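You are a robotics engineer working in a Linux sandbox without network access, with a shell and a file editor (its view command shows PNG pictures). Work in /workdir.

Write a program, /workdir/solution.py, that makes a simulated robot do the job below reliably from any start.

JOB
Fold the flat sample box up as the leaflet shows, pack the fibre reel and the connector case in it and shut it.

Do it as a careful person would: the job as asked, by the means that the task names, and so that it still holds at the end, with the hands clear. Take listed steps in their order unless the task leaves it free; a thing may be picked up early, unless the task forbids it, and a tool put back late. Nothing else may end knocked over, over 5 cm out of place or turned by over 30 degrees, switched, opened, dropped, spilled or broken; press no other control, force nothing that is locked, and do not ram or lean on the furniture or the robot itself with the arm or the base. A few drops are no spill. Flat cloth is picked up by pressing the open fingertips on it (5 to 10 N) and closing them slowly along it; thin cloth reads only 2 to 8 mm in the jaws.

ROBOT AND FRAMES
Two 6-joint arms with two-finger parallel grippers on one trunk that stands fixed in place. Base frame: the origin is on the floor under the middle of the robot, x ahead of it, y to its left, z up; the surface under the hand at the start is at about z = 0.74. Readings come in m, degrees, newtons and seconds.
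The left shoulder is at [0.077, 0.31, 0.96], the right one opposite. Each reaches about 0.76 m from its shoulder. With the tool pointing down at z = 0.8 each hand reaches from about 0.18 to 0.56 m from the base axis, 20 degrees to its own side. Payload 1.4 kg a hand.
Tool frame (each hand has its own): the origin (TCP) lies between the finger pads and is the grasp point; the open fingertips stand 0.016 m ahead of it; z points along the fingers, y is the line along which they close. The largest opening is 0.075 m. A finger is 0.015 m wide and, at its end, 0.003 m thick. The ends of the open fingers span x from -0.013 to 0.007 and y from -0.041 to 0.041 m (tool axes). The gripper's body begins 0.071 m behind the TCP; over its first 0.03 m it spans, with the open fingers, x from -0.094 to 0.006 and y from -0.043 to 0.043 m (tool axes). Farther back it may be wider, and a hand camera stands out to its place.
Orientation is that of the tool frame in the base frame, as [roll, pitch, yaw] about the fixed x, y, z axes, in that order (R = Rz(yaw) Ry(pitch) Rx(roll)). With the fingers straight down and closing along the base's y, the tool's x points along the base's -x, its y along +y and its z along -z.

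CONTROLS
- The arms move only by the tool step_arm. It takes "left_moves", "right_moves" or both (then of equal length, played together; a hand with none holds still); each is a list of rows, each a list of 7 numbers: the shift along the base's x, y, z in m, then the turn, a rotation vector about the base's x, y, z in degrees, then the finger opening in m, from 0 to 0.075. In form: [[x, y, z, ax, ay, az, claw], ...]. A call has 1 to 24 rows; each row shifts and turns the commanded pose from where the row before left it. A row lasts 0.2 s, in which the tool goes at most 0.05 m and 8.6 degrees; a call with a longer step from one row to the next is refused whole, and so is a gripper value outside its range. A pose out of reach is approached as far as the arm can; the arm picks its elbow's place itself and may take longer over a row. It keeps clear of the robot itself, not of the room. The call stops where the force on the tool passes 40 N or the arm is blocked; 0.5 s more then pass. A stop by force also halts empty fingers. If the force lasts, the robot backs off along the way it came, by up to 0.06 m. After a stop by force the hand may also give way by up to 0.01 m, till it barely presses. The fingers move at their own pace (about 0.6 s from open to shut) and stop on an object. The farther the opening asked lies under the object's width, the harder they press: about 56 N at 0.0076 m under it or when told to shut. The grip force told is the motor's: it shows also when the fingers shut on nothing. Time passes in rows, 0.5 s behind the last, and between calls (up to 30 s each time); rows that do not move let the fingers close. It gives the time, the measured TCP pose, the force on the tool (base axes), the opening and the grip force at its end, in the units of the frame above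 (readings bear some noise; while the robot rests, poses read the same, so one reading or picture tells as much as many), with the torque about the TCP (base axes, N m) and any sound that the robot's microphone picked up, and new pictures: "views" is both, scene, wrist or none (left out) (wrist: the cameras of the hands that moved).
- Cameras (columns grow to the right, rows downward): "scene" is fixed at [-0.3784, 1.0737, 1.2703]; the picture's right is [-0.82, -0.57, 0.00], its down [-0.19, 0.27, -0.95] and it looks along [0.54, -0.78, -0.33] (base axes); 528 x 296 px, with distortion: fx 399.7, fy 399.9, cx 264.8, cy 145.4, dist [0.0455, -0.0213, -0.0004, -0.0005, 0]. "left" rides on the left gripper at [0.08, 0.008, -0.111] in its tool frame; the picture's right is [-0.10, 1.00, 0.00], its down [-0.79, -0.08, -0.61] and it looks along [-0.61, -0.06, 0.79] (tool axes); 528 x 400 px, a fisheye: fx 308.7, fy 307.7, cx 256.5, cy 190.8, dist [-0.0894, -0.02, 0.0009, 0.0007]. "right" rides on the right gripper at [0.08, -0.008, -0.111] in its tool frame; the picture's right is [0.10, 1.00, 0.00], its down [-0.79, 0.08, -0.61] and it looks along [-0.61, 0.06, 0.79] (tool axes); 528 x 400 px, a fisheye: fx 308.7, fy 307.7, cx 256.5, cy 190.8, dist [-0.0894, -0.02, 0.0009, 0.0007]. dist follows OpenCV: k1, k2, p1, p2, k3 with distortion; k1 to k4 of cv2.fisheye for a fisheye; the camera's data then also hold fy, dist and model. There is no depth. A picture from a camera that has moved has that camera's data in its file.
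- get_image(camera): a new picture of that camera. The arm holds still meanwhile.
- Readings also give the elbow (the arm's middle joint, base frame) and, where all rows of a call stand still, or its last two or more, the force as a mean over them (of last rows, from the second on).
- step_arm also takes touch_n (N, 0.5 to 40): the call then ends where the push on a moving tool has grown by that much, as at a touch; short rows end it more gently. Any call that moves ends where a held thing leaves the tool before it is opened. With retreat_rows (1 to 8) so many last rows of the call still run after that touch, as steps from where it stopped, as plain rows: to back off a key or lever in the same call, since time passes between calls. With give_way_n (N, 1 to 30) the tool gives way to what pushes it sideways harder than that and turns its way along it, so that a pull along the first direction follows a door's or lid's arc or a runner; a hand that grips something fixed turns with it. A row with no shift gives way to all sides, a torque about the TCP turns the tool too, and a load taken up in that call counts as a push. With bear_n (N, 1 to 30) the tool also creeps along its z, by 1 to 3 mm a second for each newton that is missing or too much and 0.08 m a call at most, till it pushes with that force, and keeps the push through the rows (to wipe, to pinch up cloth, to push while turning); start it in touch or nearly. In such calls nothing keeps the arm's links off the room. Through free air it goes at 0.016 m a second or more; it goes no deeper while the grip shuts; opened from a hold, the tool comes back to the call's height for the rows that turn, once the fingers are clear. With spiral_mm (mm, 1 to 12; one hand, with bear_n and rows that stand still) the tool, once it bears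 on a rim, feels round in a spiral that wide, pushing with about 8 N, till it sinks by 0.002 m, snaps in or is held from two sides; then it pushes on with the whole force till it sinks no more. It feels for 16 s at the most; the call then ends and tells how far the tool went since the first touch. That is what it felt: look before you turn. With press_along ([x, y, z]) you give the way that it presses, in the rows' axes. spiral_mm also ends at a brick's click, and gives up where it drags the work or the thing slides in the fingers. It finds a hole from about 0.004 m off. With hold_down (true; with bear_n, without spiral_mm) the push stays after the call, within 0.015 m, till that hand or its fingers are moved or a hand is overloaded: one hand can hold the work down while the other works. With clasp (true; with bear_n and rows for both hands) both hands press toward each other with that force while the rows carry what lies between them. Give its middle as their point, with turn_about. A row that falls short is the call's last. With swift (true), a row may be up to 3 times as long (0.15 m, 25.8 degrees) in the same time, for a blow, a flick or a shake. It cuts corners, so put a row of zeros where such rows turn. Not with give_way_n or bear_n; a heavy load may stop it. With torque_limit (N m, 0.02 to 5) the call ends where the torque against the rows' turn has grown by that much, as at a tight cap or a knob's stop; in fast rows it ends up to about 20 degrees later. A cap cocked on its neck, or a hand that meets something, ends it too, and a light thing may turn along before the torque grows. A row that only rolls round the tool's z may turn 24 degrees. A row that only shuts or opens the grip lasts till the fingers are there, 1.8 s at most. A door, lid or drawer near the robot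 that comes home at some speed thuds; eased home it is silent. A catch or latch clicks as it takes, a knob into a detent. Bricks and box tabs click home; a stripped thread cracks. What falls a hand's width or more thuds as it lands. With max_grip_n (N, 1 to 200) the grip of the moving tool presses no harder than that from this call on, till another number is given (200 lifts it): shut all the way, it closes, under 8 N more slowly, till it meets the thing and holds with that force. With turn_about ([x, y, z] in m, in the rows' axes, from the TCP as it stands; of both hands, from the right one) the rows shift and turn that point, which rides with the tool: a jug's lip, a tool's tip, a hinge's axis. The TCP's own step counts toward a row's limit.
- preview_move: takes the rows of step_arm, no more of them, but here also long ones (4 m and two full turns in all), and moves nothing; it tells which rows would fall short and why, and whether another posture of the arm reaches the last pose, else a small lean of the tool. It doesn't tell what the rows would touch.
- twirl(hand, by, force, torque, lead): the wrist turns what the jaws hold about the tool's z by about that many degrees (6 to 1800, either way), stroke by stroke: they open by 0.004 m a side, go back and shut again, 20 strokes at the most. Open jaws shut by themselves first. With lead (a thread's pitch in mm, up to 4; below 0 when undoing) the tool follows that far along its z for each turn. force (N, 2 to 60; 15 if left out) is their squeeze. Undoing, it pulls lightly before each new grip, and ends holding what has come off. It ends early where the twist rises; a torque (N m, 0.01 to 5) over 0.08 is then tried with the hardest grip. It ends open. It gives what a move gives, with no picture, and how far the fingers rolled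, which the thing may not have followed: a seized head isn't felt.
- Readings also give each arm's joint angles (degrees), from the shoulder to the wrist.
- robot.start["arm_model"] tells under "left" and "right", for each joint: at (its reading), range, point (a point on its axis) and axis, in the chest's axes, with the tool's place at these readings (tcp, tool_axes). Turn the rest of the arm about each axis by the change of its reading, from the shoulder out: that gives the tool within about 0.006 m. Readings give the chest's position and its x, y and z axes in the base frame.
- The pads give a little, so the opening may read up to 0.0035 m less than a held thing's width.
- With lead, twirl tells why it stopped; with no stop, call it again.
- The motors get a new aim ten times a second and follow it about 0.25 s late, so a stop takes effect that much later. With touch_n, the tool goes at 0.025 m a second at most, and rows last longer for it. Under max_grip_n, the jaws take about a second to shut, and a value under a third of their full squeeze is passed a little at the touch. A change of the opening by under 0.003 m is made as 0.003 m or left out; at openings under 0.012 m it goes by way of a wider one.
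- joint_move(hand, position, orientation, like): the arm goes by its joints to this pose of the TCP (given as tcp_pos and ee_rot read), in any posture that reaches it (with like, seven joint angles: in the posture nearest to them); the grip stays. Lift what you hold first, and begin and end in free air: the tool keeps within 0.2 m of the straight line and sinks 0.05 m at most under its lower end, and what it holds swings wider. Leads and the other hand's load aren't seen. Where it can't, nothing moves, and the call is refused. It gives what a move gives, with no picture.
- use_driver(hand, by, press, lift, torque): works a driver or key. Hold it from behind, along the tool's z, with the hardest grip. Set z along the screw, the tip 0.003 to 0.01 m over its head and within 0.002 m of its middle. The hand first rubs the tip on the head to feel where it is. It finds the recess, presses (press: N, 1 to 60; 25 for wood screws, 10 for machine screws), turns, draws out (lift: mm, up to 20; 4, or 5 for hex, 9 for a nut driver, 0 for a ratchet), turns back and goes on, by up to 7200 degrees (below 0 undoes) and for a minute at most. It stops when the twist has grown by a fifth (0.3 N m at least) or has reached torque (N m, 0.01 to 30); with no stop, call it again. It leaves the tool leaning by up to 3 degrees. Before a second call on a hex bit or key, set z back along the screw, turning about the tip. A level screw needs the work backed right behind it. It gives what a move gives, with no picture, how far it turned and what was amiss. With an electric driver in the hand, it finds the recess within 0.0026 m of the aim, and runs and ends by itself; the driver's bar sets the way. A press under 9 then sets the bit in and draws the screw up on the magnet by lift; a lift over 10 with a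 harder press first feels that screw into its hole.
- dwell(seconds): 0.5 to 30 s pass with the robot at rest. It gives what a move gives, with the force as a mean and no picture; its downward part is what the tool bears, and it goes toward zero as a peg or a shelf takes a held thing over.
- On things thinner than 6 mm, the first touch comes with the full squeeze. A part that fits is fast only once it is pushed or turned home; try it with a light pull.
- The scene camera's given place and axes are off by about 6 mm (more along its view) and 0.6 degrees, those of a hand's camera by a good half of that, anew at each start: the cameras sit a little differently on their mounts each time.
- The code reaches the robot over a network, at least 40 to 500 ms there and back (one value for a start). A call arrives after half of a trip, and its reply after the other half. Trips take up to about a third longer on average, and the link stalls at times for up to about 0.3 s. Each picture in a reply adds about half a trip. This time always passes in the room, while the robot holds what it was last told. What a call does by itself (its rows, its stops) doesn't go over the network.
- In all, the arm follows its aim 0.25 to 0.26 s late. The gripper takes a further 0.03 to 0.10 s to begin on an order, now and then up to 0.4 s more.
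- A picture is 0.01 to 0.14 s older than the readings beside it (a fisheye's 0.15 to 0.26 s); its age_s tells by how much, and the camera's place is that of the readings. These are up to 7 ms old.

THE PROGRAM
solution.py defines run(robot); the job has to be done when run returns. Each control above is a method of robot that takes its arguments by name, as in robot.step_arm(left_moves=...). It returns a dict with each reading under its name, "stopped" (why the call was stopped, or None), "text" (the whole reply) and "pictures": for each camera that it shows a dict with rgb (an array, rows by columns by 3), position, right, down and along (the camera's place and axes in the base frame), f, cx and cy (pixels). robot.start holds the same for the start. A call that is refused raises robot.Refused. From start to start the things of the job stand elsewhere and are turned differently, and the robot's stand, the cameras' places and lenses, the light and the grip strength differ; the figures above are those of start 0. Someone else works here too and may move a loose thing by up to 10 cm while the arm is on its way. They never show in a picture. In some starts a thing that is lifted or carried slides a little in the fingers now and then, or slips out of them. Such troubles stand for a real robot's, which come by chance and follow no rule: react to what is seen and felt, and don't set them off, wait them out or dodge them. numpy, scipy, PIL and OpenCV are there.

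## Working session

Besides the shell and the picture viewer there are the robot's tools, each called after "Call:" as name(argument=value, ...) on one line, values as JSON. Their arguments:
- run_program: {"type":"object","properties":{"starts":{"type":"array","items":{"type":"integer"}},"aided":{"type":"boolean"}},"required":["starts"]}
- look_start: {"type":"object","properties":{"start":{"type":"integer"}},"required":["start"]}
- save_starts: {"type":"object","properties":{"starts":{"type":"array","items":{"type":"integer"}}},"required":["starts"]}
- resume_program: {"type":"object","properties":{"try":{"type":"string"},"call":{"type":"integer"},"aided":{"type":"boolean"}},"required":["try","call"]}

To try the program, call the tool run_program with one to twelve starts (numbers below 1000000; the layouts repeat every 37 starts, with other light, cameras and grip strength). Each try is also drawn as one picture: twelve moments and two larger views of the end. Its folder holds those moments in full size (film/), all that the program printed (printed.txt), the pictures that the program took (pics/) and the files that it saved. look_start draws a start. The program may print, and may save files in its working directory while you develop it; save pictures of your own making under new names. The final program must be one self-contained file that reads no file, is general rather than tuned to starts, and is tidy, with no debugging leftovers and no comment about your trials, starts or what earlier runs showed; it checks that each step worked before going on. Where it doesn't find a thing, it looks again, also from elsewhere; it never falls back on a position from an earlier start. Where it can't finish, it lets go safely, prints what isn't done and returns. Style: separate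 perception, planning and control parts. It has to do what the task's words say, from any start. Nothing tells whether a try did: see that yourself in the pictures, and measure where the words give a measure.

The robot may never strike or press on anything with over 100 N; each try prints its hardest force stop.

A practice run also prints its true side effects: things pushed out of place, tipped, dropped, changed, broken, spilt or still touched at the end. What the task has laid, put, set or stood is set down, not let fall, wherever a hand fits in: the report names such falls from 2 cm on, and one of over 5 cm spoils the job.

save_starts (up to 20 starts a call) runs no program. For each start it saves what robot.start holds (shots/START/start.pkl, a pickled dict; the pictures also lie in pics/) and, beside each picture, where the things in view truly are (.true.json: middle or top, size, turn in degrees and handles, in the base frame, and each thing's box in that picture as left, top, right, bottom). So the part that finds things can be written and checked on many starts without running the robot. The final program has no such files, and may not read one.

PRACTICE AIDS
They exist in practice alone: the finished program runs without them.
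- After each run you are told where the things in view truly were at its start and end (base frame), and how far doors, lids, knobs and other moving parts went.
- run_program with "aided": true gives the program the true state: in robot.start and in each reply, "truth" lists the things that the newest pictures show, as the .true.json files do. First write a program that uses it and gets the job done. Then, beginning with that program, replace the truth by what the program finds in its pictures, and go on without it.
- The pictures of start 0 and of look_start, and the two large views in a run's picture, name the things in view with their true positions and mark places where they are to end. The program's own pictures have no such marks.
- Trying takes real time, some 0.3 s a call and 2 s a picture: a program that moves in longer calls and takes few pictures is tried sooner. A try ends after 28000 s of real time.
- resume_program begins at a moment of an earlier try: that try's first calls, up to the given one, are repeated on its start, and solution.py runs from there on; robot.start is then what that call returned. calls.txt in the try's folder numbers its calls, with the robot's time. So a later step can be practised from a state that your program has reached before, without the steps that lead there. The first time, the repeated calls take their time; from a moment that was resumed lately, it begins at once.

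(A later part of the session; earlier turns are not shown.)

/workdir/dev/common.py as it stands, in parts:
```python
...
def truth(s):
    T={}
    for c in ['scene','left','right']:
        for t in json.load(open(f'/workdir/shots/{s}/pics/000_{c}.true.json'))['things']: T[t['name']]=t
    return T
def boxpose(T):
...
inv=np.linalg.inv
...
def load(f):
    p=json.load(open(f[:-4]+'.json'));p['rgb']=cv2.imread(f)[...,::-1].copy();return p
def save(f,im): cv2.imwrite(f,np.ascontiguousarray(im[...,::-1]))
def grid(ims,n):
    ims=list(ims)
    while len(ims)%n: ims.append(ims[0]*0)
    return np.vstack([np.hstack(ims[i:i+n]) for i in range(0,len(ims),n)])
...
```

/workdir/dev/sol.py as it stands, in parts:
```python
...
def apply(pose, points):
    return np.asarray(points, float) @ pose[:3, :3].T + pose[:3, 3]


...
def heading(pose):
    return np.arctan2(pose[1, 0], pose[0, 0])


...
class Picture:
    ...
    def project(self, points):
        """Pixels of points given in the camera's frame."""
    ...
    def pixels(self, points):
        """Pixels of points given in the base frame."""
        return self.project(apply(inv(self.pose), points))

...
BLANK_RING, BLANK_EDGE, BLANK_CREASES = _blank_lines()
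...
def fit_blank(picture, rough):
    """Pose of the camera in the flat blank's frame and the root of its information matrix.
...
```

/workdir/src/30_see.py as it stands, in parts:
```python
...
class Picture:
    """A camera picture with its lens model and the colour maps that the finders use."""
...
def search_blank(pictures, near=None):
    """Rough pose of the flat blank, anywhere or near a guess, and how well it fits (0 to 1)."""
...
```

```bash
cd /workdir; cat src/80_job.py
```

```text
# ---------------------------------------------------------------------------
# The job
# ---------------------------------------------------------------------------

class Job:
    def __init__(self, robot):
        self.rig = Rig(robot)
        self.planner = Planner(self.rig, None, Box(on_table(0, 0, 0)))
        self.tactics = Tactics(self.planner)
        self.worker = Worker(self.rig, self.planner)
        self.lookout = Lookout(self.worker)
        self.at_work = []

    @property
    def box(self):
        return self.planner.box

    @staticmethod
    def insist(condition, trouble):
        if not condition:
            raise Trouble(trouble)

    def position(self, steps, focus):
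        """Move the box until it lies well for some steps."""
        for _ in range(4):
            worth, move = self.tactics.place_for(self.box, steps, focus)
            self.worker.note("position", 1000 * worth, move)
            if move is None:
                return
            if isinstance(move, Carry):
                self.lookout.observe(pose=self.worker.carry(move))
            else:
                self.worker.drag(*move.drags, poses=move.poses)
                self.lookout.observe(pose=move.poses[-1])
            if self.tactics.worth(self.box, steps, worth - 0.004) > worth - 0.004 > -0.03:
                return

    def planned(self, method, name):
        plan, self.at_work = method(self.box, name, self.worker.hold), [name]
        self.worker.note("plan", name, 1000 * plan.worth, plan.stroke, plan.hold, plan.rock)
        if plan.worth < -0.03:
            raise Trouble(f"the hands cannot get at the {kind(name)}")
        return plan

    def ready(self, method, name):
        """Plan a stroke and put the holding hand in place."""
        plan = self.planned(method, name)
        self.worker.press(plan.hold)
        self.planner.tried.append(plan.stroke)
        return plan.stroke

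    def lid_ajar(self, least):
        """Bend the lid's crease a little, so that the blank rocks and its edges can be got under."""
        for _ in range(5):
            if self.box.angle("lid") >= least:
                return
            if self.box.angle("lid") < 3.5:
                self.position([(self.tactics.prise, "lid"), (self.tactics.lift, "lid")], (0, 0.2))
                self.lookout.observe({"lid": springs_back(self.worker.prise(self.ready(self.tactics.prise, "lid")))})
            else:
                self.position([(self.tactics.lift, "lid")], (0, 0.2))
                self.worker.lift(self.ready(self.tactics.lift, "lid"))
                self.lookout.observe({"lid": 26})
        raise Trouble("the lid cannot be lifted")

    def ajar(self, name, least, focus):
        """Bend a flat panel so far that it stays off the table."""
        for _ in range(4):
            if self.box.angle(name) >= least:
                return
            self.lid_ajar(15)
            self.position([(self.tactics.pinch, name)], focus)
            plan, lid = self.planned(self.tactics.pinch, name), self.box.angle("lid")
            self.worker.let_go()
            if plan.rock:
                level = self.box
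                self.worker.press(plan.rock)
                self.lookout.observe({each: level.sagged().angle(each) for each in ("lid", "back")}, name, rocked=True)
                plan.stroke.rocking = self.box.rocked().pose @ inv(level.pose)
            self.planner.tried.append(plan.stroke)
            self.worker.pinch(plan.stroke, plan.hold)
            self.lookout.observe({name: 35 if name == "front" else 48, "lid": lid})
        self.insist(self.box.angle(name) >= least, f"the {kind(name)} cannot be lifted")

    def fold_over(self, name, focus, low, high, end, seconds=0):
        """Crease a panel until it comes to rest between two angles. Laying a side over bends its ears back."""
        for _ in range(3):
            if self.box.angle(name) >= low:
                return
            self.position([(self.tactics.sweep, name)], focus)
            self.worker.sweep(self.ready(self.tactics.sweep, name), self.box.angle(name), end, seconds)
            ears = [ear for ear in FRONT_EARS + BACK_EARS if PANELS[ear][0] == name]
            self.lookout.observe({name: (low + high) / 2, **dict.fromkeys(ears, -42)})
            end = min(174, end + np.clip(((low + high) / 2 - self.box.angle(name)) / 0.85, 0, 10))
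        self.insist(self.box.angle(name) > low - 10, f"the {kind(name)} springs back")

    def fold_side(self):
        """Fold up a side that is not yet up; of two, the one that is easier to get at."""
        sides = [side for side in SIDES if self.box.angle(side) < 70]
        if sides:
            name = max(sides, key=lambda side: 1 if len(sides) == 1 or self.box.angle(side) > 12 else self.tactics.place_for(
                self.box, [(self.tactics.pinch, side)], (side[1] * 0.06, 0), 1)[0])
            self.ajar(name, 12, (name[1] * 0.06, 0))
            self.fold_over(name, (name[1] * 0.06, 0), 85, 99, 165, 6)

    def fold_tuck(self, name, *details):
        """Crease a wing or the flap of the lid."""
        focus = (0, 0.24) if name == "flap" else (name[1] * 0.06, 0.2)
        self.ajar(name, 30, focus)
        self.fold_over(name, focus, *details)

    def square(self, name, outward, inward):
        """Set a side upright again that leans by more than so many degrees."""
        if not -outward < self.box.angle(name) - 90 < inward:
            self.position([(self.tactics.square, name)], (name[1] * 0.06, 0))
            self.worker.carry(self.planned(self.tactics.square, name).stroke)
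            self.lookout.observe({name: (self.box.angle(name) + 180) / 3})

    def tuck_ear(self, name, slack=0):
        """Turn an ear in. The back wall only gets past ears that have come all the way round."""
        low, high, end, seconds = (79, 93, 161, 0) if name in FRONT_EARS else (88, 100, 171, 1)
        for _ in range(3):
            if self.box.angle(name) >= low - slack:
                return
            self.position([(self.tactics.tuck, name)], (name[1] * 0.06, -0.07 if name in FRONT_EARS else 0.07))
            self.square(("side", name[1]), 18, 8)
            self.worker.tuck(self.ready(self.tactics.tuck, name), self.box.angle(name), end, seconds)
            self.lookout.observe({name: (low + high) / 2})
            end, seconds = min(174, end + 8), seconds + 2
        self.insist(self.box.angle(name) > low - 10, f"a {kind(name)} does not stay in")

    def roll_front(self):
        """Raise the front wall and roll the inner wall over, till its tabs are in their slots."""
        rolled, curled, clicks = {"inner": 100, "rim": 80, "front": 89}, {"inner": 68, "rim": 33, "front": 30}, 0
        for again in range(4):
            for ear in FRONT_EARS:
                self.tuck_ear(ear, 10)
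            for side in SIDES:
                self.square(side, 4, 6)
            if not self.box.curled():
                self.ajar("front", 15, (0, -0.06))
            self.position([(self.tactics.roll, "front")], (0, -0.06))
            clicks += self.worker.roll(self.ready(self.tactics.roll, "front"), self.box)
            self.lookout.observe(rolled)
            if clicks > 1 or clicks and again:
                break
            self.lookout.observe(curled)
            clicks *= self.box.rolled()
        self.insist(clicks or self.box.rolled(), "the tabs of the front wall do not catch")
        self.planner.box, self.lookout.latched = self.box.folded(rolled), rolled

    def raise_back(self):
        """Crease the back wall so that it stays half up, with the lid above it."""
        for _ in range(3):
            for ear in BACK_EARS:
                self.tuck_ear(ear, 4)
            self.position([(self.tactics.raise_back, "back"), (self.tactics.shut, "back")], (0, 0.06))
            stroke = self.ready(self.tactics.raise_back, "back")
            reached = self.worker.raise_back(stroke)
            self.worker.release_back(stroke)
            self.lookout.observe({"back": 38, "lid": 32} if reached > 80 else {"back": 20, "lid": 50})
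            if reached > 80 and self.box.angle("back") > 20:
                return
            for ear in BACK_EARS:
                self.lookout.observe({ear: 80})
        self.insist(self.box.angle("back") > 20, "the back wall does not stay up")

    def shut(self):
        """Shut the lid, with the wings and the flap inside, and see that it stays down."""
        for _ in range(4):
            self.position([(self.tactics.shut, "back")], (0, 0.03))
            plan = self.planned(self.tactics.shut, "back")
            self.worker.let_go()
            self.worker.shut(plan.stroke, plan.horn, plan.hold, self.box.angle("flap"))
            self.rig.robot.dwell(seconds=5)
            self.lookout.observe({"lid": 92, "back": 88, "flap": 87})
            if self.box.angle("back") + self.box.angle("lid") > 172:
                return
        raise Trouble("the lid does not stay down")

    def transfer(self, item, arrived, targets, remedy):
        """Bring an item to one of the places that a function gives. It is looked at from just above before and after."""
        worker, remedied = self.worker, False
        worker.let_go()
        for again in range(8):
            if arrived(item):
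                return
            plan = self.tactics.transfer(self.box, item, targets(item))
            move, expected = plan.stroke, item.pose
            if plan.worth < (-0.05 if remedied else -0.005) or move is None:
                remedied = True
                remedy(item)
                continue
            self.worker.note("transfer", item.name, 1000 * plan.worth, move.hand, 1000 * move.target[:2, 3], 1000 * max(pose[2, 3] - TABLE_Z for pose in move.way))
            worker.retire(other(move.hand))
            worker.go(move.hand, move.goal(item.pose, OPEN, 0.055))
            if self.lookout.check(item, move.hand) and norm(to_vector(inv(expected) @ item.pose) * (1, 1, 1, 0.1, 0.1, 0.1)) < 0.02:
                self.worker.note("moved", 1000 * (item.pose - expected)[:2, 3])
                worker.transfer(move, partial(self.lookout.seat, move), 0.004 + 0.001 * again)
                self.lookout.check(item, move.hand)
                self.worker.note("landed", 1000 * (item.pose - move.target)[:2, 3])
        self.insist(arrived(item), f"the {item.name} cannot be carried")

    def draw_near(self, item):
        """Slide an item that cannot be taken toward the robot."""
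        drag = self.tactics.draw_near(item)
        if drag is None:
            raise Trouble(f"the {item.name} is out of reach")
        self.worker.drag(drag)
        item.pose = frame(drag.path[-1] - drag.path[0]) @ item.pose
        self.lookout.locate(item)

    def put_aside(self):
        """Find the items and clear the middle of the table of them."""
        planner, pictures = self.planner, self.lookout.pictures
        plain, first = plan_view(pictures, "plain", (0.4, -0.42), 0.25, 0.005, TABLE_Z)
        plain = cv2.blur(plain, (25, 25))
        for name in Item.SIZES:
            item = Item(name, on_table(0.45, -0.2, 0))
            self.lookout.locate(item, pictures * (name not in planner.items))
            planner.items[name] = item

        def places(item):
            nearest = max(0.28, planner.room.edge[0, 3] + 0.055)
            spots = [np.array([nearest + x, y, TABLE_Z]) for x in np.arange(0, 0.22, 0.035) for y in (-0.405, -0.435, -0.465, -0.5)]
            spots = [spot for spot in spots if all(norm(each.pose[:3, 3] - spot) > 0.09 for each in planner.items.values() if each is not item)]
            liked = nearest + 0.105 * (item.name == "case")
            costs = [0.05 * (1 - plain[tuple(((spot[:2] - first) / 0.005).astype(int))]) + 0.05 * abs(spot[1] + 0.435)
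                     + 0.05 * abs(spot[0] - liked) for spot in spots]
            turns = (0, 1, 2, 3) if item.name == "case" else np.arange(0, 4, 0.5)
            return [(on_table(*spots[i][:2], np.pi / 2 * quarters), costs[i] - min(costs)) for i in np.argsort(costs)[:5] for quarters in turns]

        for item in sorted(planner.items.values(), key=lambda item: norm(item.pose[:2, 3] - (0.3, -0.4))):
            self.transfer(item, lambda item: item.pose[1, 3] < -0.385, places, self.draw_near)

    def pack(self):
        """Lay the case along one wall of the box and the reel beside it, and see that they are in."""
        planner = self.planner
        for name, item in sorted(planner.items.items()):
            for _ in range(3):
                self.transfer(item, lambda item: item.lies_in(self.box), lambda item: self.tactics.places_in(self.box, item),
                              lambda item: self.position([(self.tactics.pack, each) for each in planner.items], (0, 0)))
                self.lookout.observe(name="floor")
                if item.lies_in(self.box):
                    break
            self.insist(item.lies_in(self.box), f"the {name} does not get into the box")
            planner.packed[name] = Item(name, inv(self.box.pose) @ planner.items.pop(name).pose)

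    def steps(self):
        """The steps of the job, each with its title."""
        steps = [("looking round", self.lookout.survey), ("clearing the table", self.put_aside),
                 ("loosening the lid", partial(self.lid_ajar, 22))]
        steps += [("raising a side", self.fold_side)] * 2
        steps += [(f"tucking in a {kind(ear)}", partial(self.tuck_ear, ear)) for ear in FRONT_EARS + BACK_EARS]
        steps += [("rolling the front wall", self.roll_front)]
        steps += [("creasing a wing", partial(self.fold_tuck, wing, 87, 105, 172, 2)) for wing in WINGS]
        steps += [("creasing the flap", partial(self.fold_tuck, "flap", 55, 75, 128))]
        return steps + [("raising the back wall", self.raise_back), ("packing", self.pack), ("shutting the lid", self.shut)]

    def attempt(self, title, step):
        """Do a step; after trouble, let go, look again and start it over. Tells whether it is done."""
        self.planner.tried.clear()
        for again in range(3):
            try:
                if again:
                    self.worker.withdraw()
                    if step != self.lookout.survey:
                        self.lookout.observe({name: self.box.angle(name) for name in self.at_work})
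                step()
                return True
            except Exception as trouble:
                print(f"Trouble in {title}: {trouble}.")
        return False

    def run(self):
        steps = self.steps()
        try:
            while steps and self.attempt(*steps[0]):
                steps.pop(0)
        finally:
            with suppress(Exception):
                self.worker.withdraw()
            print("Not done: " + ", ".join(title for title, _ in steps) + "." if steps else "The box is folded, packed and shut.")


def run(robot):
    Job(robot).run()
```

```bash
cd /workdir; ls runs/096_start27/ runs/096_start27/pics | head -40; head -30 runs/096_start27/full.txt | cut -c1-200; ls dev; sed -n 1,215p src/30_see.py
```

```text
runs/096_start27/:
calls.txt
ck_0.pkl
ck_1.pkl
ck_10.pkl
ck_11.pkl
ck_12.pkl
ck_13.pkl
ck_14.pkl
ck_15.pkl
ck_2.pkl
ck_3.pkl
ck_4.pkl
ck_5.pkl
ck_6.pkl
ck_7.pkl
ck_8.pkl
ck_9.pkl
film
film.png
full.txt
log.pkl
obs.pkl
pics
printed.txt
solution.py

runs/096_start27/pics:
000_left.json
000_left.png
000_right.json
000_right.png
000_scene.json
000_scene.png
001_scene.json
001_scene.png
002_left.json
002_left.png
003_right.json
003_right.png

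== 0 looking round
Trouble in looking round: the left camera cannot make out the flat box.

sights 12 26 | 
leaflet [660.  10.] [685. -25.] 11 | off [-10.6  -6.3] -0.1 edge 0.308 leaf [ 0.685 -0.025] -8

CK 0 call 67

== 1 clearing the table

transfer case 15 right [ 468. -435.] 14 | 
moved [ 0. -2.] | 
grasp 48 | 
landed [ 0. -1.] | 
transfer reel 15 right [ 363. -435.] 14 | 
moved [-4.  2.] | 
grasp 53 | 
landed [0. 3.] | 
CK 1 call 99

== 2 loosening the lid

position 20 None | 
plan lid 18 Prise:r(90,-1,0)@[0.42 0.01] Hold:l@[0.42 0.03]z[-0.1 -0.2] None | 
land [-9.1 -1.2] [0.0917 0.2348] | 7,6,-1=6 | 17,17,-1=17 | 26,25,-1=25 | 
fit 87 82 2 | 
[115] lid=7 [0.481 0.115] 164 err -1,-0,0.2 
position 20 None | 
plan lid 17 Lift:r(90,45,0)@[ 0.45 -0.  ] Hold:l@[0.42 0.03]z[ 0.1 -0.1] None | 24,25,-1,10=27 | 45,45,0,7=47 | 60,60,2,7=62 | 
__pycache__
an1.py
an2.py
avg.npy
brief.sh
cal.pkl
calls.py
common.py
dims.py
dj.py
dr.py
e2.py
e3.py
e4.py
ed.py
ev.py
ex.py
exp_e2e.py
exp_shut.py
fing.py
fit0.py
fr.py
gd.py
geo.py
guard.py
guard_samples.pkl
guardfit.py
h.py
hs.py
it.py
jl.py
kin.py
lg.py
lib0.py
mv.py
ob.py
offs.py
oor.py
paper.py
pn.py
rl.py
sl.py
slot.py
sol.py
study.py
study2.py
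sw.py
t1.py
t2.py
tp.py
tr.py
tt.py
v.py
why.py
wrapper.py
# ---------------------------------------------------------------------------
# Perception
# ---------------------------------------------------------------------------

class Picture:
    """A camera picture with its lens model and the colour maps that the finders use."""

    def __init__(self, data):
        self.data = {key: data[key] for key in ("model", "dist")}
        u, _, v = np.linalg.svd(np.array([data["right"], data["down"], data["along"]], float).T)
        self.pose = self.told = frame(data["position"], u @ v)
        self.focal = np.array([data["f"], data["fy"]])
        self.centre = np.array([data["cx"], data["cy"]])
        self.rgb = np.asarray(data["rgb"])
        self.hand = self.joints = None
        self.classify()

    def classify(self):
        """Colour maps and masks, judged against the colour of the table."""
        colour = cv2.GaussianBlur(self.rgb.astype(np.float32), (0, 0), 0.6)
        self.grey = colour.mean(-1)
        rows, columns = np.mgrid[:len(colour):4, :colour.shape[1]:4]
        some = colour[::4, ::4][self.shows(np.stack([columns, rows], -1))]
        bright = some[some.mean(1) > 0.7 * np.percentile(some.mean(1), 90)]
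        warm = (bright[:, 0] - bright[:, 2]) / bright.sum(1)
        colour /= np.median(bright[abs(warm - np.percentile(warm, 15)) < 0.015], axis=0)
        self.grey = colour.mean(-1)
        self.warmth = (colour[..., 0] - colour[..., 2]) / (colour.sum(-1) + 0.1)
        red, green, blue = np.moveaxis(cv2.GaussianBlur(colour, (0, 0), 0.8), -1, 0)
        self.yellow = (green - blue > 0.2 * (red + green + blue + 0.1)) & (red - green < 0.3 * (red - blue))
        self.blue = blue - red > 0.17 * (red + green + blue + 0.1)
        self.card = (self.warmth > 0.07) & (red - green > 0.2 * (red - blue)) & (self.grey > 0.13) & ~self.yellow
        dark = (self.grey < 0.45) & ~(self.card | self.blue | self.yellow)
        self.plain = ~(dark | self.card | self.blue | self.yellow)
        self.hidden = cv2.morphologyEx(dark.astype(np.uint8), cv2.MORPH_OPEN, np.ones((5, 5)))

    def hide(self, balls):
        """Mark what these balls cover as hidden."""
        local = apply(inv(self.pose), balls[:, :3])
        near = (norm(local, axis=1) > 1.5 * balls[:, 3]) & (local[:, 2] > 0.2 * norm(local, axis=1))
        radii = np.arcsin(balls[near, 3] / norm(local[near], axis=1)) * self.focal[0] * 1.1
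        for (column, row), radius in zip(self.project(local[near]), radii):
            cv2.circle(self.hidden, (int(column), int(row)), int(radius + 2), 1, -1)

    def project(self, points):
        """Pixels of points given in the camera's frame."""
        x, y, z = np.moveaxis(np.asarray(points, float), -1, 0)
        k = self.data["dist"]
        if self.data["model"] == "fisheye":
            radius = np.hypot(x, y) + 1e-12
            angle = np.minimum(np.arctan2(radius, z), 1.35)
            a = angle ** 2
            scale = angle * (1 + a * (k[0] + a * (k[1] + a * (k[2] + a * k[3])))) / radius
        else:
            z = np.maximum(z, 1e-3)
            a = np.minimum((x * x + y * y) / z ** 2, 1.5)
            scale = (1 + a * (k[0] + a * (k[1] + a * k[4]))) / z
        return np.stack([x * scale, y * scale], -1) * self.focal + self.centre

    def rays(self, pixels):
        """Unit rays, in the camera's frame, through pixels."""
        xy = (np.asarray(pixels, float) - self.centre) / self.focal
        bent = norm(xy, axis=-1) + 1e-12
        k, r = self.data["dist"], bent
        fisheye = self.data["model"] == "fisheye"
        last = (k[2], k[3]) if fisheye else (k[4], 0)
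        for _ in range(12):
            a = r * r
            r = bent / (1 + a * (k[0] + a * (k[1] + a * (last[0] + a * last[1]))))
        angle = r if fisheye else np.arctan(r)
        return np.concatenate([xy * (np.sin(angle) / bent)[..., None], np.cos(angle)[..., None]], -1)

    def pixels(self, points):
        """Pixels of points given in the base frame."""
        return self.project(apply(inv(self.pose), points))

    def on_plane(self, pixels, height):
        rays = self.rays(pixels) @ self.pose[:3, :3].T
        eye = self.pose[:3, 3]
        return eye + rays * ((height - eye[2]) / np.minimum(rays[..., 2], -1e-3))[..., None]

    def shows(self, pixels, margin=4):
        rows, columns = self.grey.shape
        inside = (pixels > margin).all(-1) & (pixels < (columns - margin, rows - margin)).all(-1)
        if self.data["model"] == "fisheye":
            inside &= norm((pixels - self.centre) / self.focal, axis=-1) < 0.86
        return inside

    @staticmethod
    def sample(image, pixels):
        return map_coordinates(image, [pixels[..., 1], pixels[..., 0]], order=1, mode="nearest")


def along_segments(segments, step=0.004, trim=0.003):
    """Points along segments, with the segments' directions."""
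    points, directions = [], []
    for a, b in segments:
        a, b = np.asarray(a, float), np.asarray(b, float)
        length = norm(b - a)
        if length > 2 * trim:
            for distance in np.linspace(trim, length - trim, max(2, int(length / step))):
                points.append(a + (b - a) * distance / length)
                directions.append((b - a) / length)
    return np.array(points), np.array(directions)


def search_across(picture, image, view, points, directions, reach, kind, least):
    """Look across projected model lines for a falling edge or a dark line.

    Returns the pixels found, the normals along which they were sought and a mask of hits.
    """
    pixels = picture.project(apply(view, points))
    tangents = picture.project(apply(view, points + 0.0005 * directions)) - pixels
    tangents /= norm(tangents, axis=1, keepdims=True) + 1e-12
    normals = tangents[:, ::-1] * (-1, 1)
    half = 10 if kind == "line" else 5
    offsets = np.arange(-4 * reach - half, 4 * reach + half + 1) / 4
    probes = pixels[:, None] + normals[:, None] * offsets[:, None]
    profile = sum(picture.sample(image, probes + side * tangents[:, None]) for side in (-1.2, 0, 1.2)) / 3
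    before, after = profile[:, :-2 * half], profile[:, 2 * half:]
    score = (before + after) / 2 - profile[:, half:-half] if kind == "line" else before - after
    best, peak = score.argmax(1), score.max(1)
    hit = picture.shows(pixels) & (peak > least) & (best > 0) & (best < score.shape[1] - 1)
    weight = np.clip(score - 0.7 * peak[:, None], 0, None)
    weight *= abs(np.arange(score.shape[1]) - best[:, None]) < 7
    shift = (weight * offsets[half:-half]).sum(1) / (weight.sum(1) + 1e-12)
    return pixels + normals * shift[:, None], normals, hit


FINGER_OUTLINE = np.array([[7.08, 21.64, -48.11], [6.76, 7.28, -12.74], [6.71, 2.47, 14.7],
                           [5.95, 0, 14.46], [-4.3, 0, 14.42], [-17.4, 0, -0.38],
                           [-36.35, 1.17, -22.04]]) / 1000


def find_camera_mount(pictures, nominal):
    """Pose of a hand's camera in its tool frame, from the outline of the open fingers."""
    segments = []
    for side in (1, -1):
        corners = ((FINGER_OUTLINE + (0, OPEN / 2, 0)) * (1, side, 1))[::-side]
        segments += zip(corners[:-1], corners[1:])
    points, directions = along_segments(segments, 0.003, 0.001)
    change = np.zeros(6)

    def view(x):
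        return inv(nominal @ from_vector(x))

    for reach in (22, 8, 3):
        found = [search_across(p, p.grey, view(change), points, directions, reach, "edge", 0.08)
                 for p in pictures]

        def misfit(x):
            pixels = pictures[0].project(apply(view(x), points))
            errors = [((pixels - seen) * normals).sum(1) * hit for seen, normals, hit in found]
            return np.r_[np.concatenate(errors) * 10 / reach, x[:3] / 0.005, x[3:] / 0.006]

        change = least_squares(misfit, change, loss="soft_l1", x_scale=0.001).x
    return nominal @ from_vector(change)


def _blank_lines():
    """The flat blank's outer edge and its creases, as points with directions."""
    half = [(0, -168), (29, -168), (31, -170.8), (63, -170.8), (65, -168), (81.3, -168),
            (83.5, -129), (89.5, -129), (117, -129), (127.5, -107), (127.5, -74), (129.5, -73),
            (129.5, 73), (127.5, 74), (127.5, 103), (117, 124), (89.5, 124), (85, 125.5),
            (92, 129), (102, 138), (110.5, 149.5), (117.2, 163), (117.2, 243.5), (83, 255.7),
            (82.2, 262), (78.5, 262.6), (65, 297.5), (0, 297.5)]
    ring = np.array([(x, y, 3) for x, y in half + [(-x, y) for x, y in half[-2:0:-1]]]) / 1000
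    creases = [((-0.078, y), (0.078, y)) for y in (HALF_Y, LID_Y, FLAP_Y)]
    for s in (1, -1):
        creases += [((s * HALF_X, -0.07), (s * HALF_X, 0.07)), ((s * WING_X, 0.13), (s * WING_X, 0.25))]
        creases += [((s * 0.092, y), (s * 0.125, y)) for y in (-EAR_Y, EAR_Y)]
    creases = [[(*end, CARD) for end in crease] for crease in creases]
    return ring, along_segments(zip(ring, np.roll(ring, -1, 0))), along_segments(creases)


BLANK_RING, BLANK_EDGE, BLANK_CREASES = _blank_lines()


def plan_view(pictures, mask, middle, span, cell, height):
    """Votes on a square grid over the table: 1 where a mask is set, -1 where anything else is in sight.
    Returns the votes and the place of the first cell."""
    steps = np.arange(-span, span, cell)
    grid = np.stack(np.meshgrid(middle[0] + steps, middle[1] + steps, [height], indexing="ij"), -1)[:, :, 0]
    votes, views = np.zeros((2, *grid.shape[:2]), np.float32)
    for picture in pictures:
        pixels = picture.pixels(grid)
        seen = picture.shows(pixels) * (1 - picture.sample(picture.hidden.astype(np.float32), pixels))
        seen /= norm(grid - picture.pose[:3, 3], axis=-1) ** 2
        votes += seen * (2 * picture.sample(getattr(picture, mask).astype(np.float32), pixels) - 1)
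        views += seen
    return votes / (views + 0.1), grid[0, 0, :2]


def match_shape(view, cell, outline, yaws, rim, ignored=None):
    """The pose in which an outline fits a plan view best, and how well (0 to 1)."""
    votes, first = view
    half, best = int((norm(outline, axis=1).max() + rim) / cell) + 1, (None, -1)

    def filled(points, yaw):
        corners = (points @ turn(UP, yaw)[:2, :2].T / cell + half)[:, ::-1]
        return cv2.fillPoly(np.zeros((2 * half + 1,) * 2, np.uint8), [np.round(16 * corners).astype(np.int32)], 1, shift=4)

    for yaw in yaws:
        shape = filled(outline, yaw)
        around = cv2.dilate(shape, cv2.getStructuringElement(cv2.MORPH_ELLIPSE, (2 * int(rim / cell) + 1,) * 2)) - shape
        if ignored is not None:
            shape -= filled(ignored, yaw)
        template = np.float32(shape / shape.sum() - around / around.sum()) / 2
        score = cv2.matchTemplate(votes, template, cv2.TM_CCORR)
        index = np.unravel_index(score.argmax(), score.shape)
        if score[index] > best[1]:
            best = on_table(*(first + cell * (np.array(index) + half)), yaw), score[index]
    return best
```

```bash
cd /workdir; cat dev/common.py | head -60; cat runs/096_start27/pics/002_left.json | head -c 900; echo; head -12 runs/096_start27/calls.txt | cut -c1-200; ls shots/27 shots/27/pics
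```

```text
import json,pickle,glob,numpy as np,cv2
from scipy.spatial.transform import Rotation as Rot
from scipy.optimize import least_squares
def truth(s):
    T={}
    for c in ['scene','left','right']:
        for t in json.load(open(f'/workdir/shots/{s}/pics/000_{c}.true.json'))['things']: T[t['name']]=t
    return T
def boxpose(T):
    b=T['flat sample box']; c=np.array(b['centre']); c[2]=0.74
    a=np.radians(b['yaw'])
    num=0j
    for n,xy in (('lid flap',(0,.2799)),('lid',(0,.1912)),('inner wall',(0,-.1476)),('back wall',(0,.0983)),('front wall',(0,-.0983)),('left side',(-.108,0)),('right side',(.108,0))):
        if 'flat sample box '+n in T:
            d=np.array(T['flat sample box '+n]['centre'])-c; num+=complex(d[0],d[1])*complex(xy[0],-xy[1])
    if abs(num)>0:a=np.angle(num)
    M=np.eye(4);M[:3,:3]=Rot.from_euler('z',a).as_matrix();M[:3,3]=c
    return M
def campose(p):
    R=np.array([p['right'],p['down'],p['along']]).T
    u,_,v=np.linalg.svd(R);M=np.eye(4);M[:3,:3]=u@v;M[:3,3]=p['position'];return M
def proj(p,Pc):
    Pc=np.asarray(Pc,float);k=p['dist']
    if p['model']=='fisheye':
        r=np.hypot(Pc[...,0],Pc[...,1])+1e-12;t=np.arctan2(r,Pc[...,2]);t2=t*t
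        s=t*(1+t2*(k[0]+t2*(k[1]+t2*(k[2]+t2*k[3]))))/r
        x,y=Pc[...,0]*s,Pc[...,1]*s
    else:
        a,b=Pc[...,0]/Pc[...,2],Pc[...,1]/Pc[...,2];r2=a*a+b*b;s=1+r2*(k[0]+r2*(k[1]+r2*k[4]))
        x=a*s+2*k[2]*a*b+k[3]*(r2+2*a*a);y=b*s+k[2]*(r2+2*b*b)+2*k[3]*a*b
    return np.stack([p['f']*x+p['cx'],p['fy']*y+p['cy']],-1)
def tr(M,P): return np.asarray(P)@M[:3,:3].T+M[:3,3]
inv=np.linalg.inv
def se3(v):
    M=np.eye(4);M[:3,:3]=Rot.from_rotvec(v[3:]).as_matrix();M[:3,3]=v[:3];return M
def rectify(p,Mcb,res=0.0005,X=(-.15,.15),Y=(-.19,.32),z=.003):
    xs=np.arange(X[0],X[1],res);ys=np.arange(Y[0],Y[1],res)
    P=np.stack([*np.meshgrid(xs,ys,indexing='ij'),np.full((len(xs),len(ys)),z)],-1)
    uv=proj(p,tr(Mcb,P)).astype(np.float32)
    return cv2.remap(p['rgb'],uv[...,0],uv[...,1],cv2.INTER_CUBIC)
def load(f):
    p=json.load(open(f[:-4]+'.json'));p['rgb']=cv2.imread(f)[...,::-1].copy();return p
def save(f,im): cv2.imwrite(f,np.ascontiguousarray(im[...,::-1]))
def grid(ims,n):
    ims=list(ims)
    while len(ims)%n: ims.append(ims[0]*0)
    return np.vstack([np.hstack(ims[i:i+n]) for i in range(0,len(ims),n)])
def unproj(p,uv):
    uv=np.asarray(uv,float);x=(uv[...,0]-p['cx'])/p['f'];y=(uv[...,1]-p['cy'])/p['fy'];k=p['dist']
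    if p['model']=='fisheye':
        d=np.hypot(x,y)+1e-12;t=d.copy()
        for _ in range(12):t2=t*t;t=d/(1+t2*(k[0]+t2*(k[1]+t2*(k[2]+t2*k[3]))))
        return np.stack([x/d*np.sin(t),y/d*np.sin(t),np.cos(t)],-1)
    q=cv2.undistortPoints(np.stack([x,y],-1).reshape(-1,1,2),np.eye(3),np.array(k,float)).reshape(uv.shape)
    v=np.concatenate([q,np.ones(uv.shape[:-1]+(1,))],-1);return v/np.linalg.norm(v,axis=-1,keepdims=True)
{"position": [0.2023, 0.4428, 1.1069], "right": [0.0828, 0.9965, 0.005], "down": [0.7943, -0.0691, 0.6036], "along": [0.6018, -0.0461, -0.7972], "f": 308.7, "cx": 256.5, "cy": 190.8, "fy": 307.7, "dist": [-0.0894, -0.02, 0.0009, 0.0007], "model": "fisheye", "age_s": 0.181}
1 0.2 s get_image
2 0.6 s get_image
3 1.0 s get_image
4 4.7 s step_arm
5 8.6 s step_arm
6 8.9 s get_image
7 12.4 s step_arm
8 12.7 s get_image
9 16.7 s step_arm
10 17.0 s get_image
11 20.8 s step_arm
12 21.0 s get_image
shots/27:
pics
start.pkl

shots/27/pics:
000_left.json
000_left.png
000_left.true.json
000_right.json
000_right.png
000_right.true.json
000_scene.json
000_scene.png
000_scene.true.json
```

```bash
cd /workdir; cat > /tmp/sb.py <<'E'
import sys; sys.path.insert(0,'/workdir/dev')
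import common as c, numpy as np, sol, glob
def test(run, s):
    ps=[sol.Picture(c.load(f'{run}/pics/{n}.png')) for n in ('002_left','003_right','001_scene')]
    T=c.boxpose(c.truth(s%37))
    pose,score=sol.search_blank(ps)
    d=np.linalg.inv(T)@pose
    print(run, 'true',np.round(T[:2,3],3),round(np.degrees(sol.heading(T))),'found',np.round(pose[:2,3],3),round(np.degrees(sol.heading(pose))),'score %.2f'%score, 'err',np.round(1000*d[:2,3]),round(np.degrees(sol.heading(d))))
for run in sorted(glob.glob('runs/09[356]_start*')):
    try: test(run,int(run.split('start')[1]))
    except Exception as e: print(run,e)
E
python3 /tmp/sb.py
```

```text
runs/093_start37 true [0.424 0.156] 4 found [0.406 0.162] 3 score 0.71 err [-18.   7.] -1
runs/093_start44 true [0.384 0.244] 13 found [0.398 0.23 ] 18 score 0.80 err [ 11. -17.] 5
runs/093_start47 true [0.508 0.273] 142 found [0.526 0.27 ] 141 score 0.79 err [-16.  -9.] -1
runs/093_start49 true [0.417 0.023] 152 found [0.402 0.014] 147 score 0.70 err [ 9. 15.] -5
runs/093_start56 true [0.485 0.022] -39 found [0.478 0.03 ] -39 score 0.79 err [-10.   2.] 0
runs/093_start57 true [0.448 0.176] 132 found [0.466 0.17 ] 135 score 0.67 err [-17.  -9.] 3
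runs/093_start58 true [0.508 0.228] 23 found [0.51  0.226] 24 score 0.74 err [ 1. -3.] 1
runs/093_start62 true [0.41  0.151] -173 found [0.434 0.134] -174 score 0.77 err [-22.  20.] -1
runs/093_start66 true [0.492 0.23 ] -167 found [0.482 0.234] -168 score 0.86 err [ 9. -6.] -1
runs/093_start68 true [0.422 0.212] 139 found [0.418 0.202] 144 score 0.78 err [-4. 10.] 5
runs/093_start72 true [0.498 0.102] 39 found [0.494 0.102] 39 score 0.86 err [-3.  2.] 0
runs/093_start73 true [0.47  0.289] -22 found [0.462 0.29 ] -21 score 0.89 err [-8. -2.] 1
runs/095_start11 true [0.418 0.159] 161 found [0.422 0.162] 159 score 0.85 err [-3. -4.] -2
runs/095_start13 true [0.391 0.144] -164 found [0.378 0.146] -162 score 0.87 err [12. -6.] 2
runs/095_start15 true [0.373 0.234] -32 found [0.378 0.23 ] -39 score 0.82 err [ 6. -1.] -7
runs/095_start16 true [0.409 0.126] 31 found [0.402 0.114] 27 score 0.82 err [-12.  -7.] -4
runs/095_start4 true [0.47 0.18] -160 found [0.454 0.19 ] -156 score 0.84 err [ 12. -15.] 4
runs/095_start57 true [0.448 0.176] 132 found [0.466 0.17 ] 135 score 0.67 err [-17.  -9.] 3
runs/095_start6 true [0.424 0.292] -171 found [0.418 0.294] -171 score 0.82 err [ 6. -3.] 0
runs/095_start62 true [0.41  0.151] -173 found [0.434 0.134] -174 score 0.77 err [-22.  20.] -1
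runs/095_start66 true [0.492 0.23 ] -167 found [0.482 0.234] -168 score 0.86 err [ 9. -6.] -1
runs/095_start68 true [0.422 0.212] 139 found [0.418 0.202] 144 score 0.78 err [-4. 10.] 5
runs/095_start72 true [0.498 0.102] 39 found [0.494 0.102] 39 score 0.86 err [-3.  2.] 0
runs/095_start8 true [0.47  0.066] 24 found [0.474 0.062] 24 score 0.89 err [ 2. -5.] 0
runs/096_start17 true [0.473 0.126] -21 found [0.47  0.126] -21 score 0.84 err [-3. -1.] 0
runs/096_start18 true [0.398 0.046] 11 found [0.406 0.034] 15 score 0.80 err [  6. -13.] 4
runs/096_start22 true [0.478 0.09 ] 3 found [0.462 0.054] 3 score 0.72 err [-18. -35.] 0
runs/096_start23 true [0.432 0.203] 8 found [0.422 0.206] 9 score 0.86 err [-10.   4.] 1
runs/096_start24 true [0.335 0.255] 170 found [0.338 0.254] 168 score 0.76 err [-3.  0.] -2
runs/096_start26 true [0.426 0.158] -18 found [0.426 0.154] -18 score 0.84 err [ 1. -4.] 0
runs/096_start27 true [0.492 0.121] 164 found [0.494 0.134] 168 score 0.62 err [  2. -13.] 4
runs/096_start28 true [0.359 0.308] -162 found [0.354 0.302] -165 score 0.77 err [7. 4.] -3
runs/096_start30 true [0.416 0.353] -178 found [0.418 0.362] -177 score 0.89 err [-2. -9.] 1
runs/096_start32 true [0.498 0.097] -15 found [0.498 0.094] -15 score 0.88 err [ 1. -3.] 0
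runs/096_start33 true [0.489 0.216] 166 found [0.486 0.226] 165 score 0.82 err [ 5. -9.] -1
runs/096_start34 true [0.41  0.317] -163 found [0.418 0.31 ] -162 score 0.84 err [-6.  9.] 1
```

```bash
cd /workdir; sed -n 276,324p src/30_see.py; ls runs/096_start27/pics | grep png | head -24; grep -n "def look" -A22 src/50_ctl.py
```

```text
    grid = np.stack(np.meshgrid(across, along, [0], indexing="ij"), -1)[:, :, 0]
    best = (None, -1)
    clear = [cv2.erode(np.uint8(p.plain & (p.hidden == 0)), np.ones((13, 13))) for p in pictures]
    for yaw in np.radians(np.arange(-4, 4.1, 1)):
        scores = 0
        for picture, free in zip(pictures, clear):
            pixels = picture.pixels(apply(on_table(0, 0, yaw), grid))
            seen = picture.shows(pixels) & (picture.sample(free, pixels) > 0)
            grey = picture.sample(picture.grey, pixels)
            rise = (grey[3:-1] - grey[1:-3]) - (grey[4:] - grey[:-4]) / 4
            scores += abs((np.clip(rise, -0.04, 0.04) * seen[2:-2]).sum(1))
        if scores.max() > best[1]:
            best = on_table(0, 0, yaw) @ frame((across[2 + scores.argmax()], 0, 0)), scores.max()
    return best


def fit_blank(picture, rough):
    """Pose of the camera in the flat blank's frame and the root of its information matrix.

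    Returns None if too little of the blank is seen or it does not fit.
    """
    hidden = cv2.dilate(picture.hidden, np.ones((7, 7))).astype(np.float32)
    view = inv(picture.pose) @ rough
    for reach in (12, 9, 6, 4, 3, 2):
        parts = [(BLANK_EDGE, picture.warmth, "edge", 0.035, 0.6)]
        if reach < 5:
            parts.append((BLANK_CREASES, picture.grey, "line", 0.011, 1.0))
        found, sought = [], 0
        for (points, directions), image, kind, least, weight in parts:
            seen, normals, hit = search_across(picture, image, view, points, directions, reach, kind, least)
            free = picture.shows(seen) & (picture.sample(hidden, seen) == 0)
            hit &= free
            sought += free.sum()
            found.append((points[hit], seen[hit], normals[hit] * weight))
        points, seen, normals = (np.concatenate(column) for column in zip(*found))
        if len(points) < 80:
            return None

        def misfit(x):
            return ((picture.project(apply(view @ from_vector(x), points)) - seen) * normals).sum(1)

        fit = least_squares(misfit, np.zeros(6), loss="soft_l1", f_scale=reach / 8, x_scale=0.002)
        view = view @ from_vector(fit.x)
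    if len(points) < 0.7 * sought or np.median(abs(fit.fun)) > 0.4:
        return None
    spread = inv(fit.jac.T @ fit.jac / 1.0 ** 2) + np.diag([0.0004] * 3 + [0.002] * 3) ** 2
    return inv(view), np.linalg.cholesky(inv(spread)).T


000_left.png
000_right.png
000_scene.png
001_scene.png
002_left.png
003_right.png
007_left.png
009_left.png
012_left.png
014_left.png
018_left.png
023_left.png
027_left.png
029_left.png
032_left.png
037_scene.png
038_left.png
039_right.png
042_left.png
044_left.png
047_left.png
051_left.png
056_left.png
058_left.png
260:    def look_from_afar(self):
261-        """A new picture from the fixed camera."""
262-        return Picture(self.robot.get_image(camera="scene")["pictures"]["scene"])
263-
264:    def look(self, hand):
265-        """A new picture from a hand's camera, placed by the calibration."""
266-        picture = Picture(self.robot.get_image(camera=hand)["pictures"][hand])
267-        picture.hand, picture.joints = hand, self.servos[hand].q
268-        picture.pose = self.camera(hand, picture.joints)
269-        picture.hide(self.hull(other(hand)))
270-        return picture
271-
272-
```

```bash
cd /workdir; cat > /tmp/sb2.py <<'E'
import sys; sys.path.insert(0,'/workdir/dev')
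import common as c, numpy as np, sol, glob, cv2
from sol import *
run='runs/096_start27'
ps=[sol.Picture(c.load(f'{run}/pics/{n}.png')) for n in ('002_left','003_right','001_scene')]
pose,score=sol.search_blank(ps)
ims=[]
for n in (7,9,12,14,18,23,27,29,32,42,44,47):
    p=sol.Picture(c.load(f'{run}/pics/{n:03d}_left.png'))
    r,s=sol.search_blank([p],pose)
    f=sol.fit_blank(p,r)
    d=np.linalg.inv(pose)@r
    print(n,'%.2f'%s,np.round(1000*d[:2,3]),round(np.degrees(heading(d))),f is not None)
    im=p.rgb.copy()
    for x,y in p.pixels(apply(r,BLANK_EDGE[0])): cv2.circle(im,(int(x),int(y)),1,(255,0,0),-1)
    if f is not None:
        for x,y in p.project(apply(inv(f[0]),BLANK_EDGE[0])): cv2.circle(im,(int(x),int(y)),1,(0,255,0),-1)
    ims.append(im)
c.save('/tmp/s27.png',c.grid(ims,4)[::1,::1])
E
python3 /tmp/sb2.py
```

```text
7 0.62 [-50.  53.] -11 True
9 0.74 [-12.  45.] 0 True
12 0.61 [-30.  37.] 4 True
14 0.62 [-19.  23.] -3 True
18 0.61 [-12.  48.] -5 True
23 0.57 [-19.  39.] 3 True
27 0.56 [-6. 58.] 0 True
29 0.61 [-18.  55.] -3 True
32 0.52 [-19.  59.] -3 True
42 0.62 [-51.  57.] -11 False
44 0.67 [-8. 49.] 3 True
47 0.62 [-26.  37.] 4 True
```

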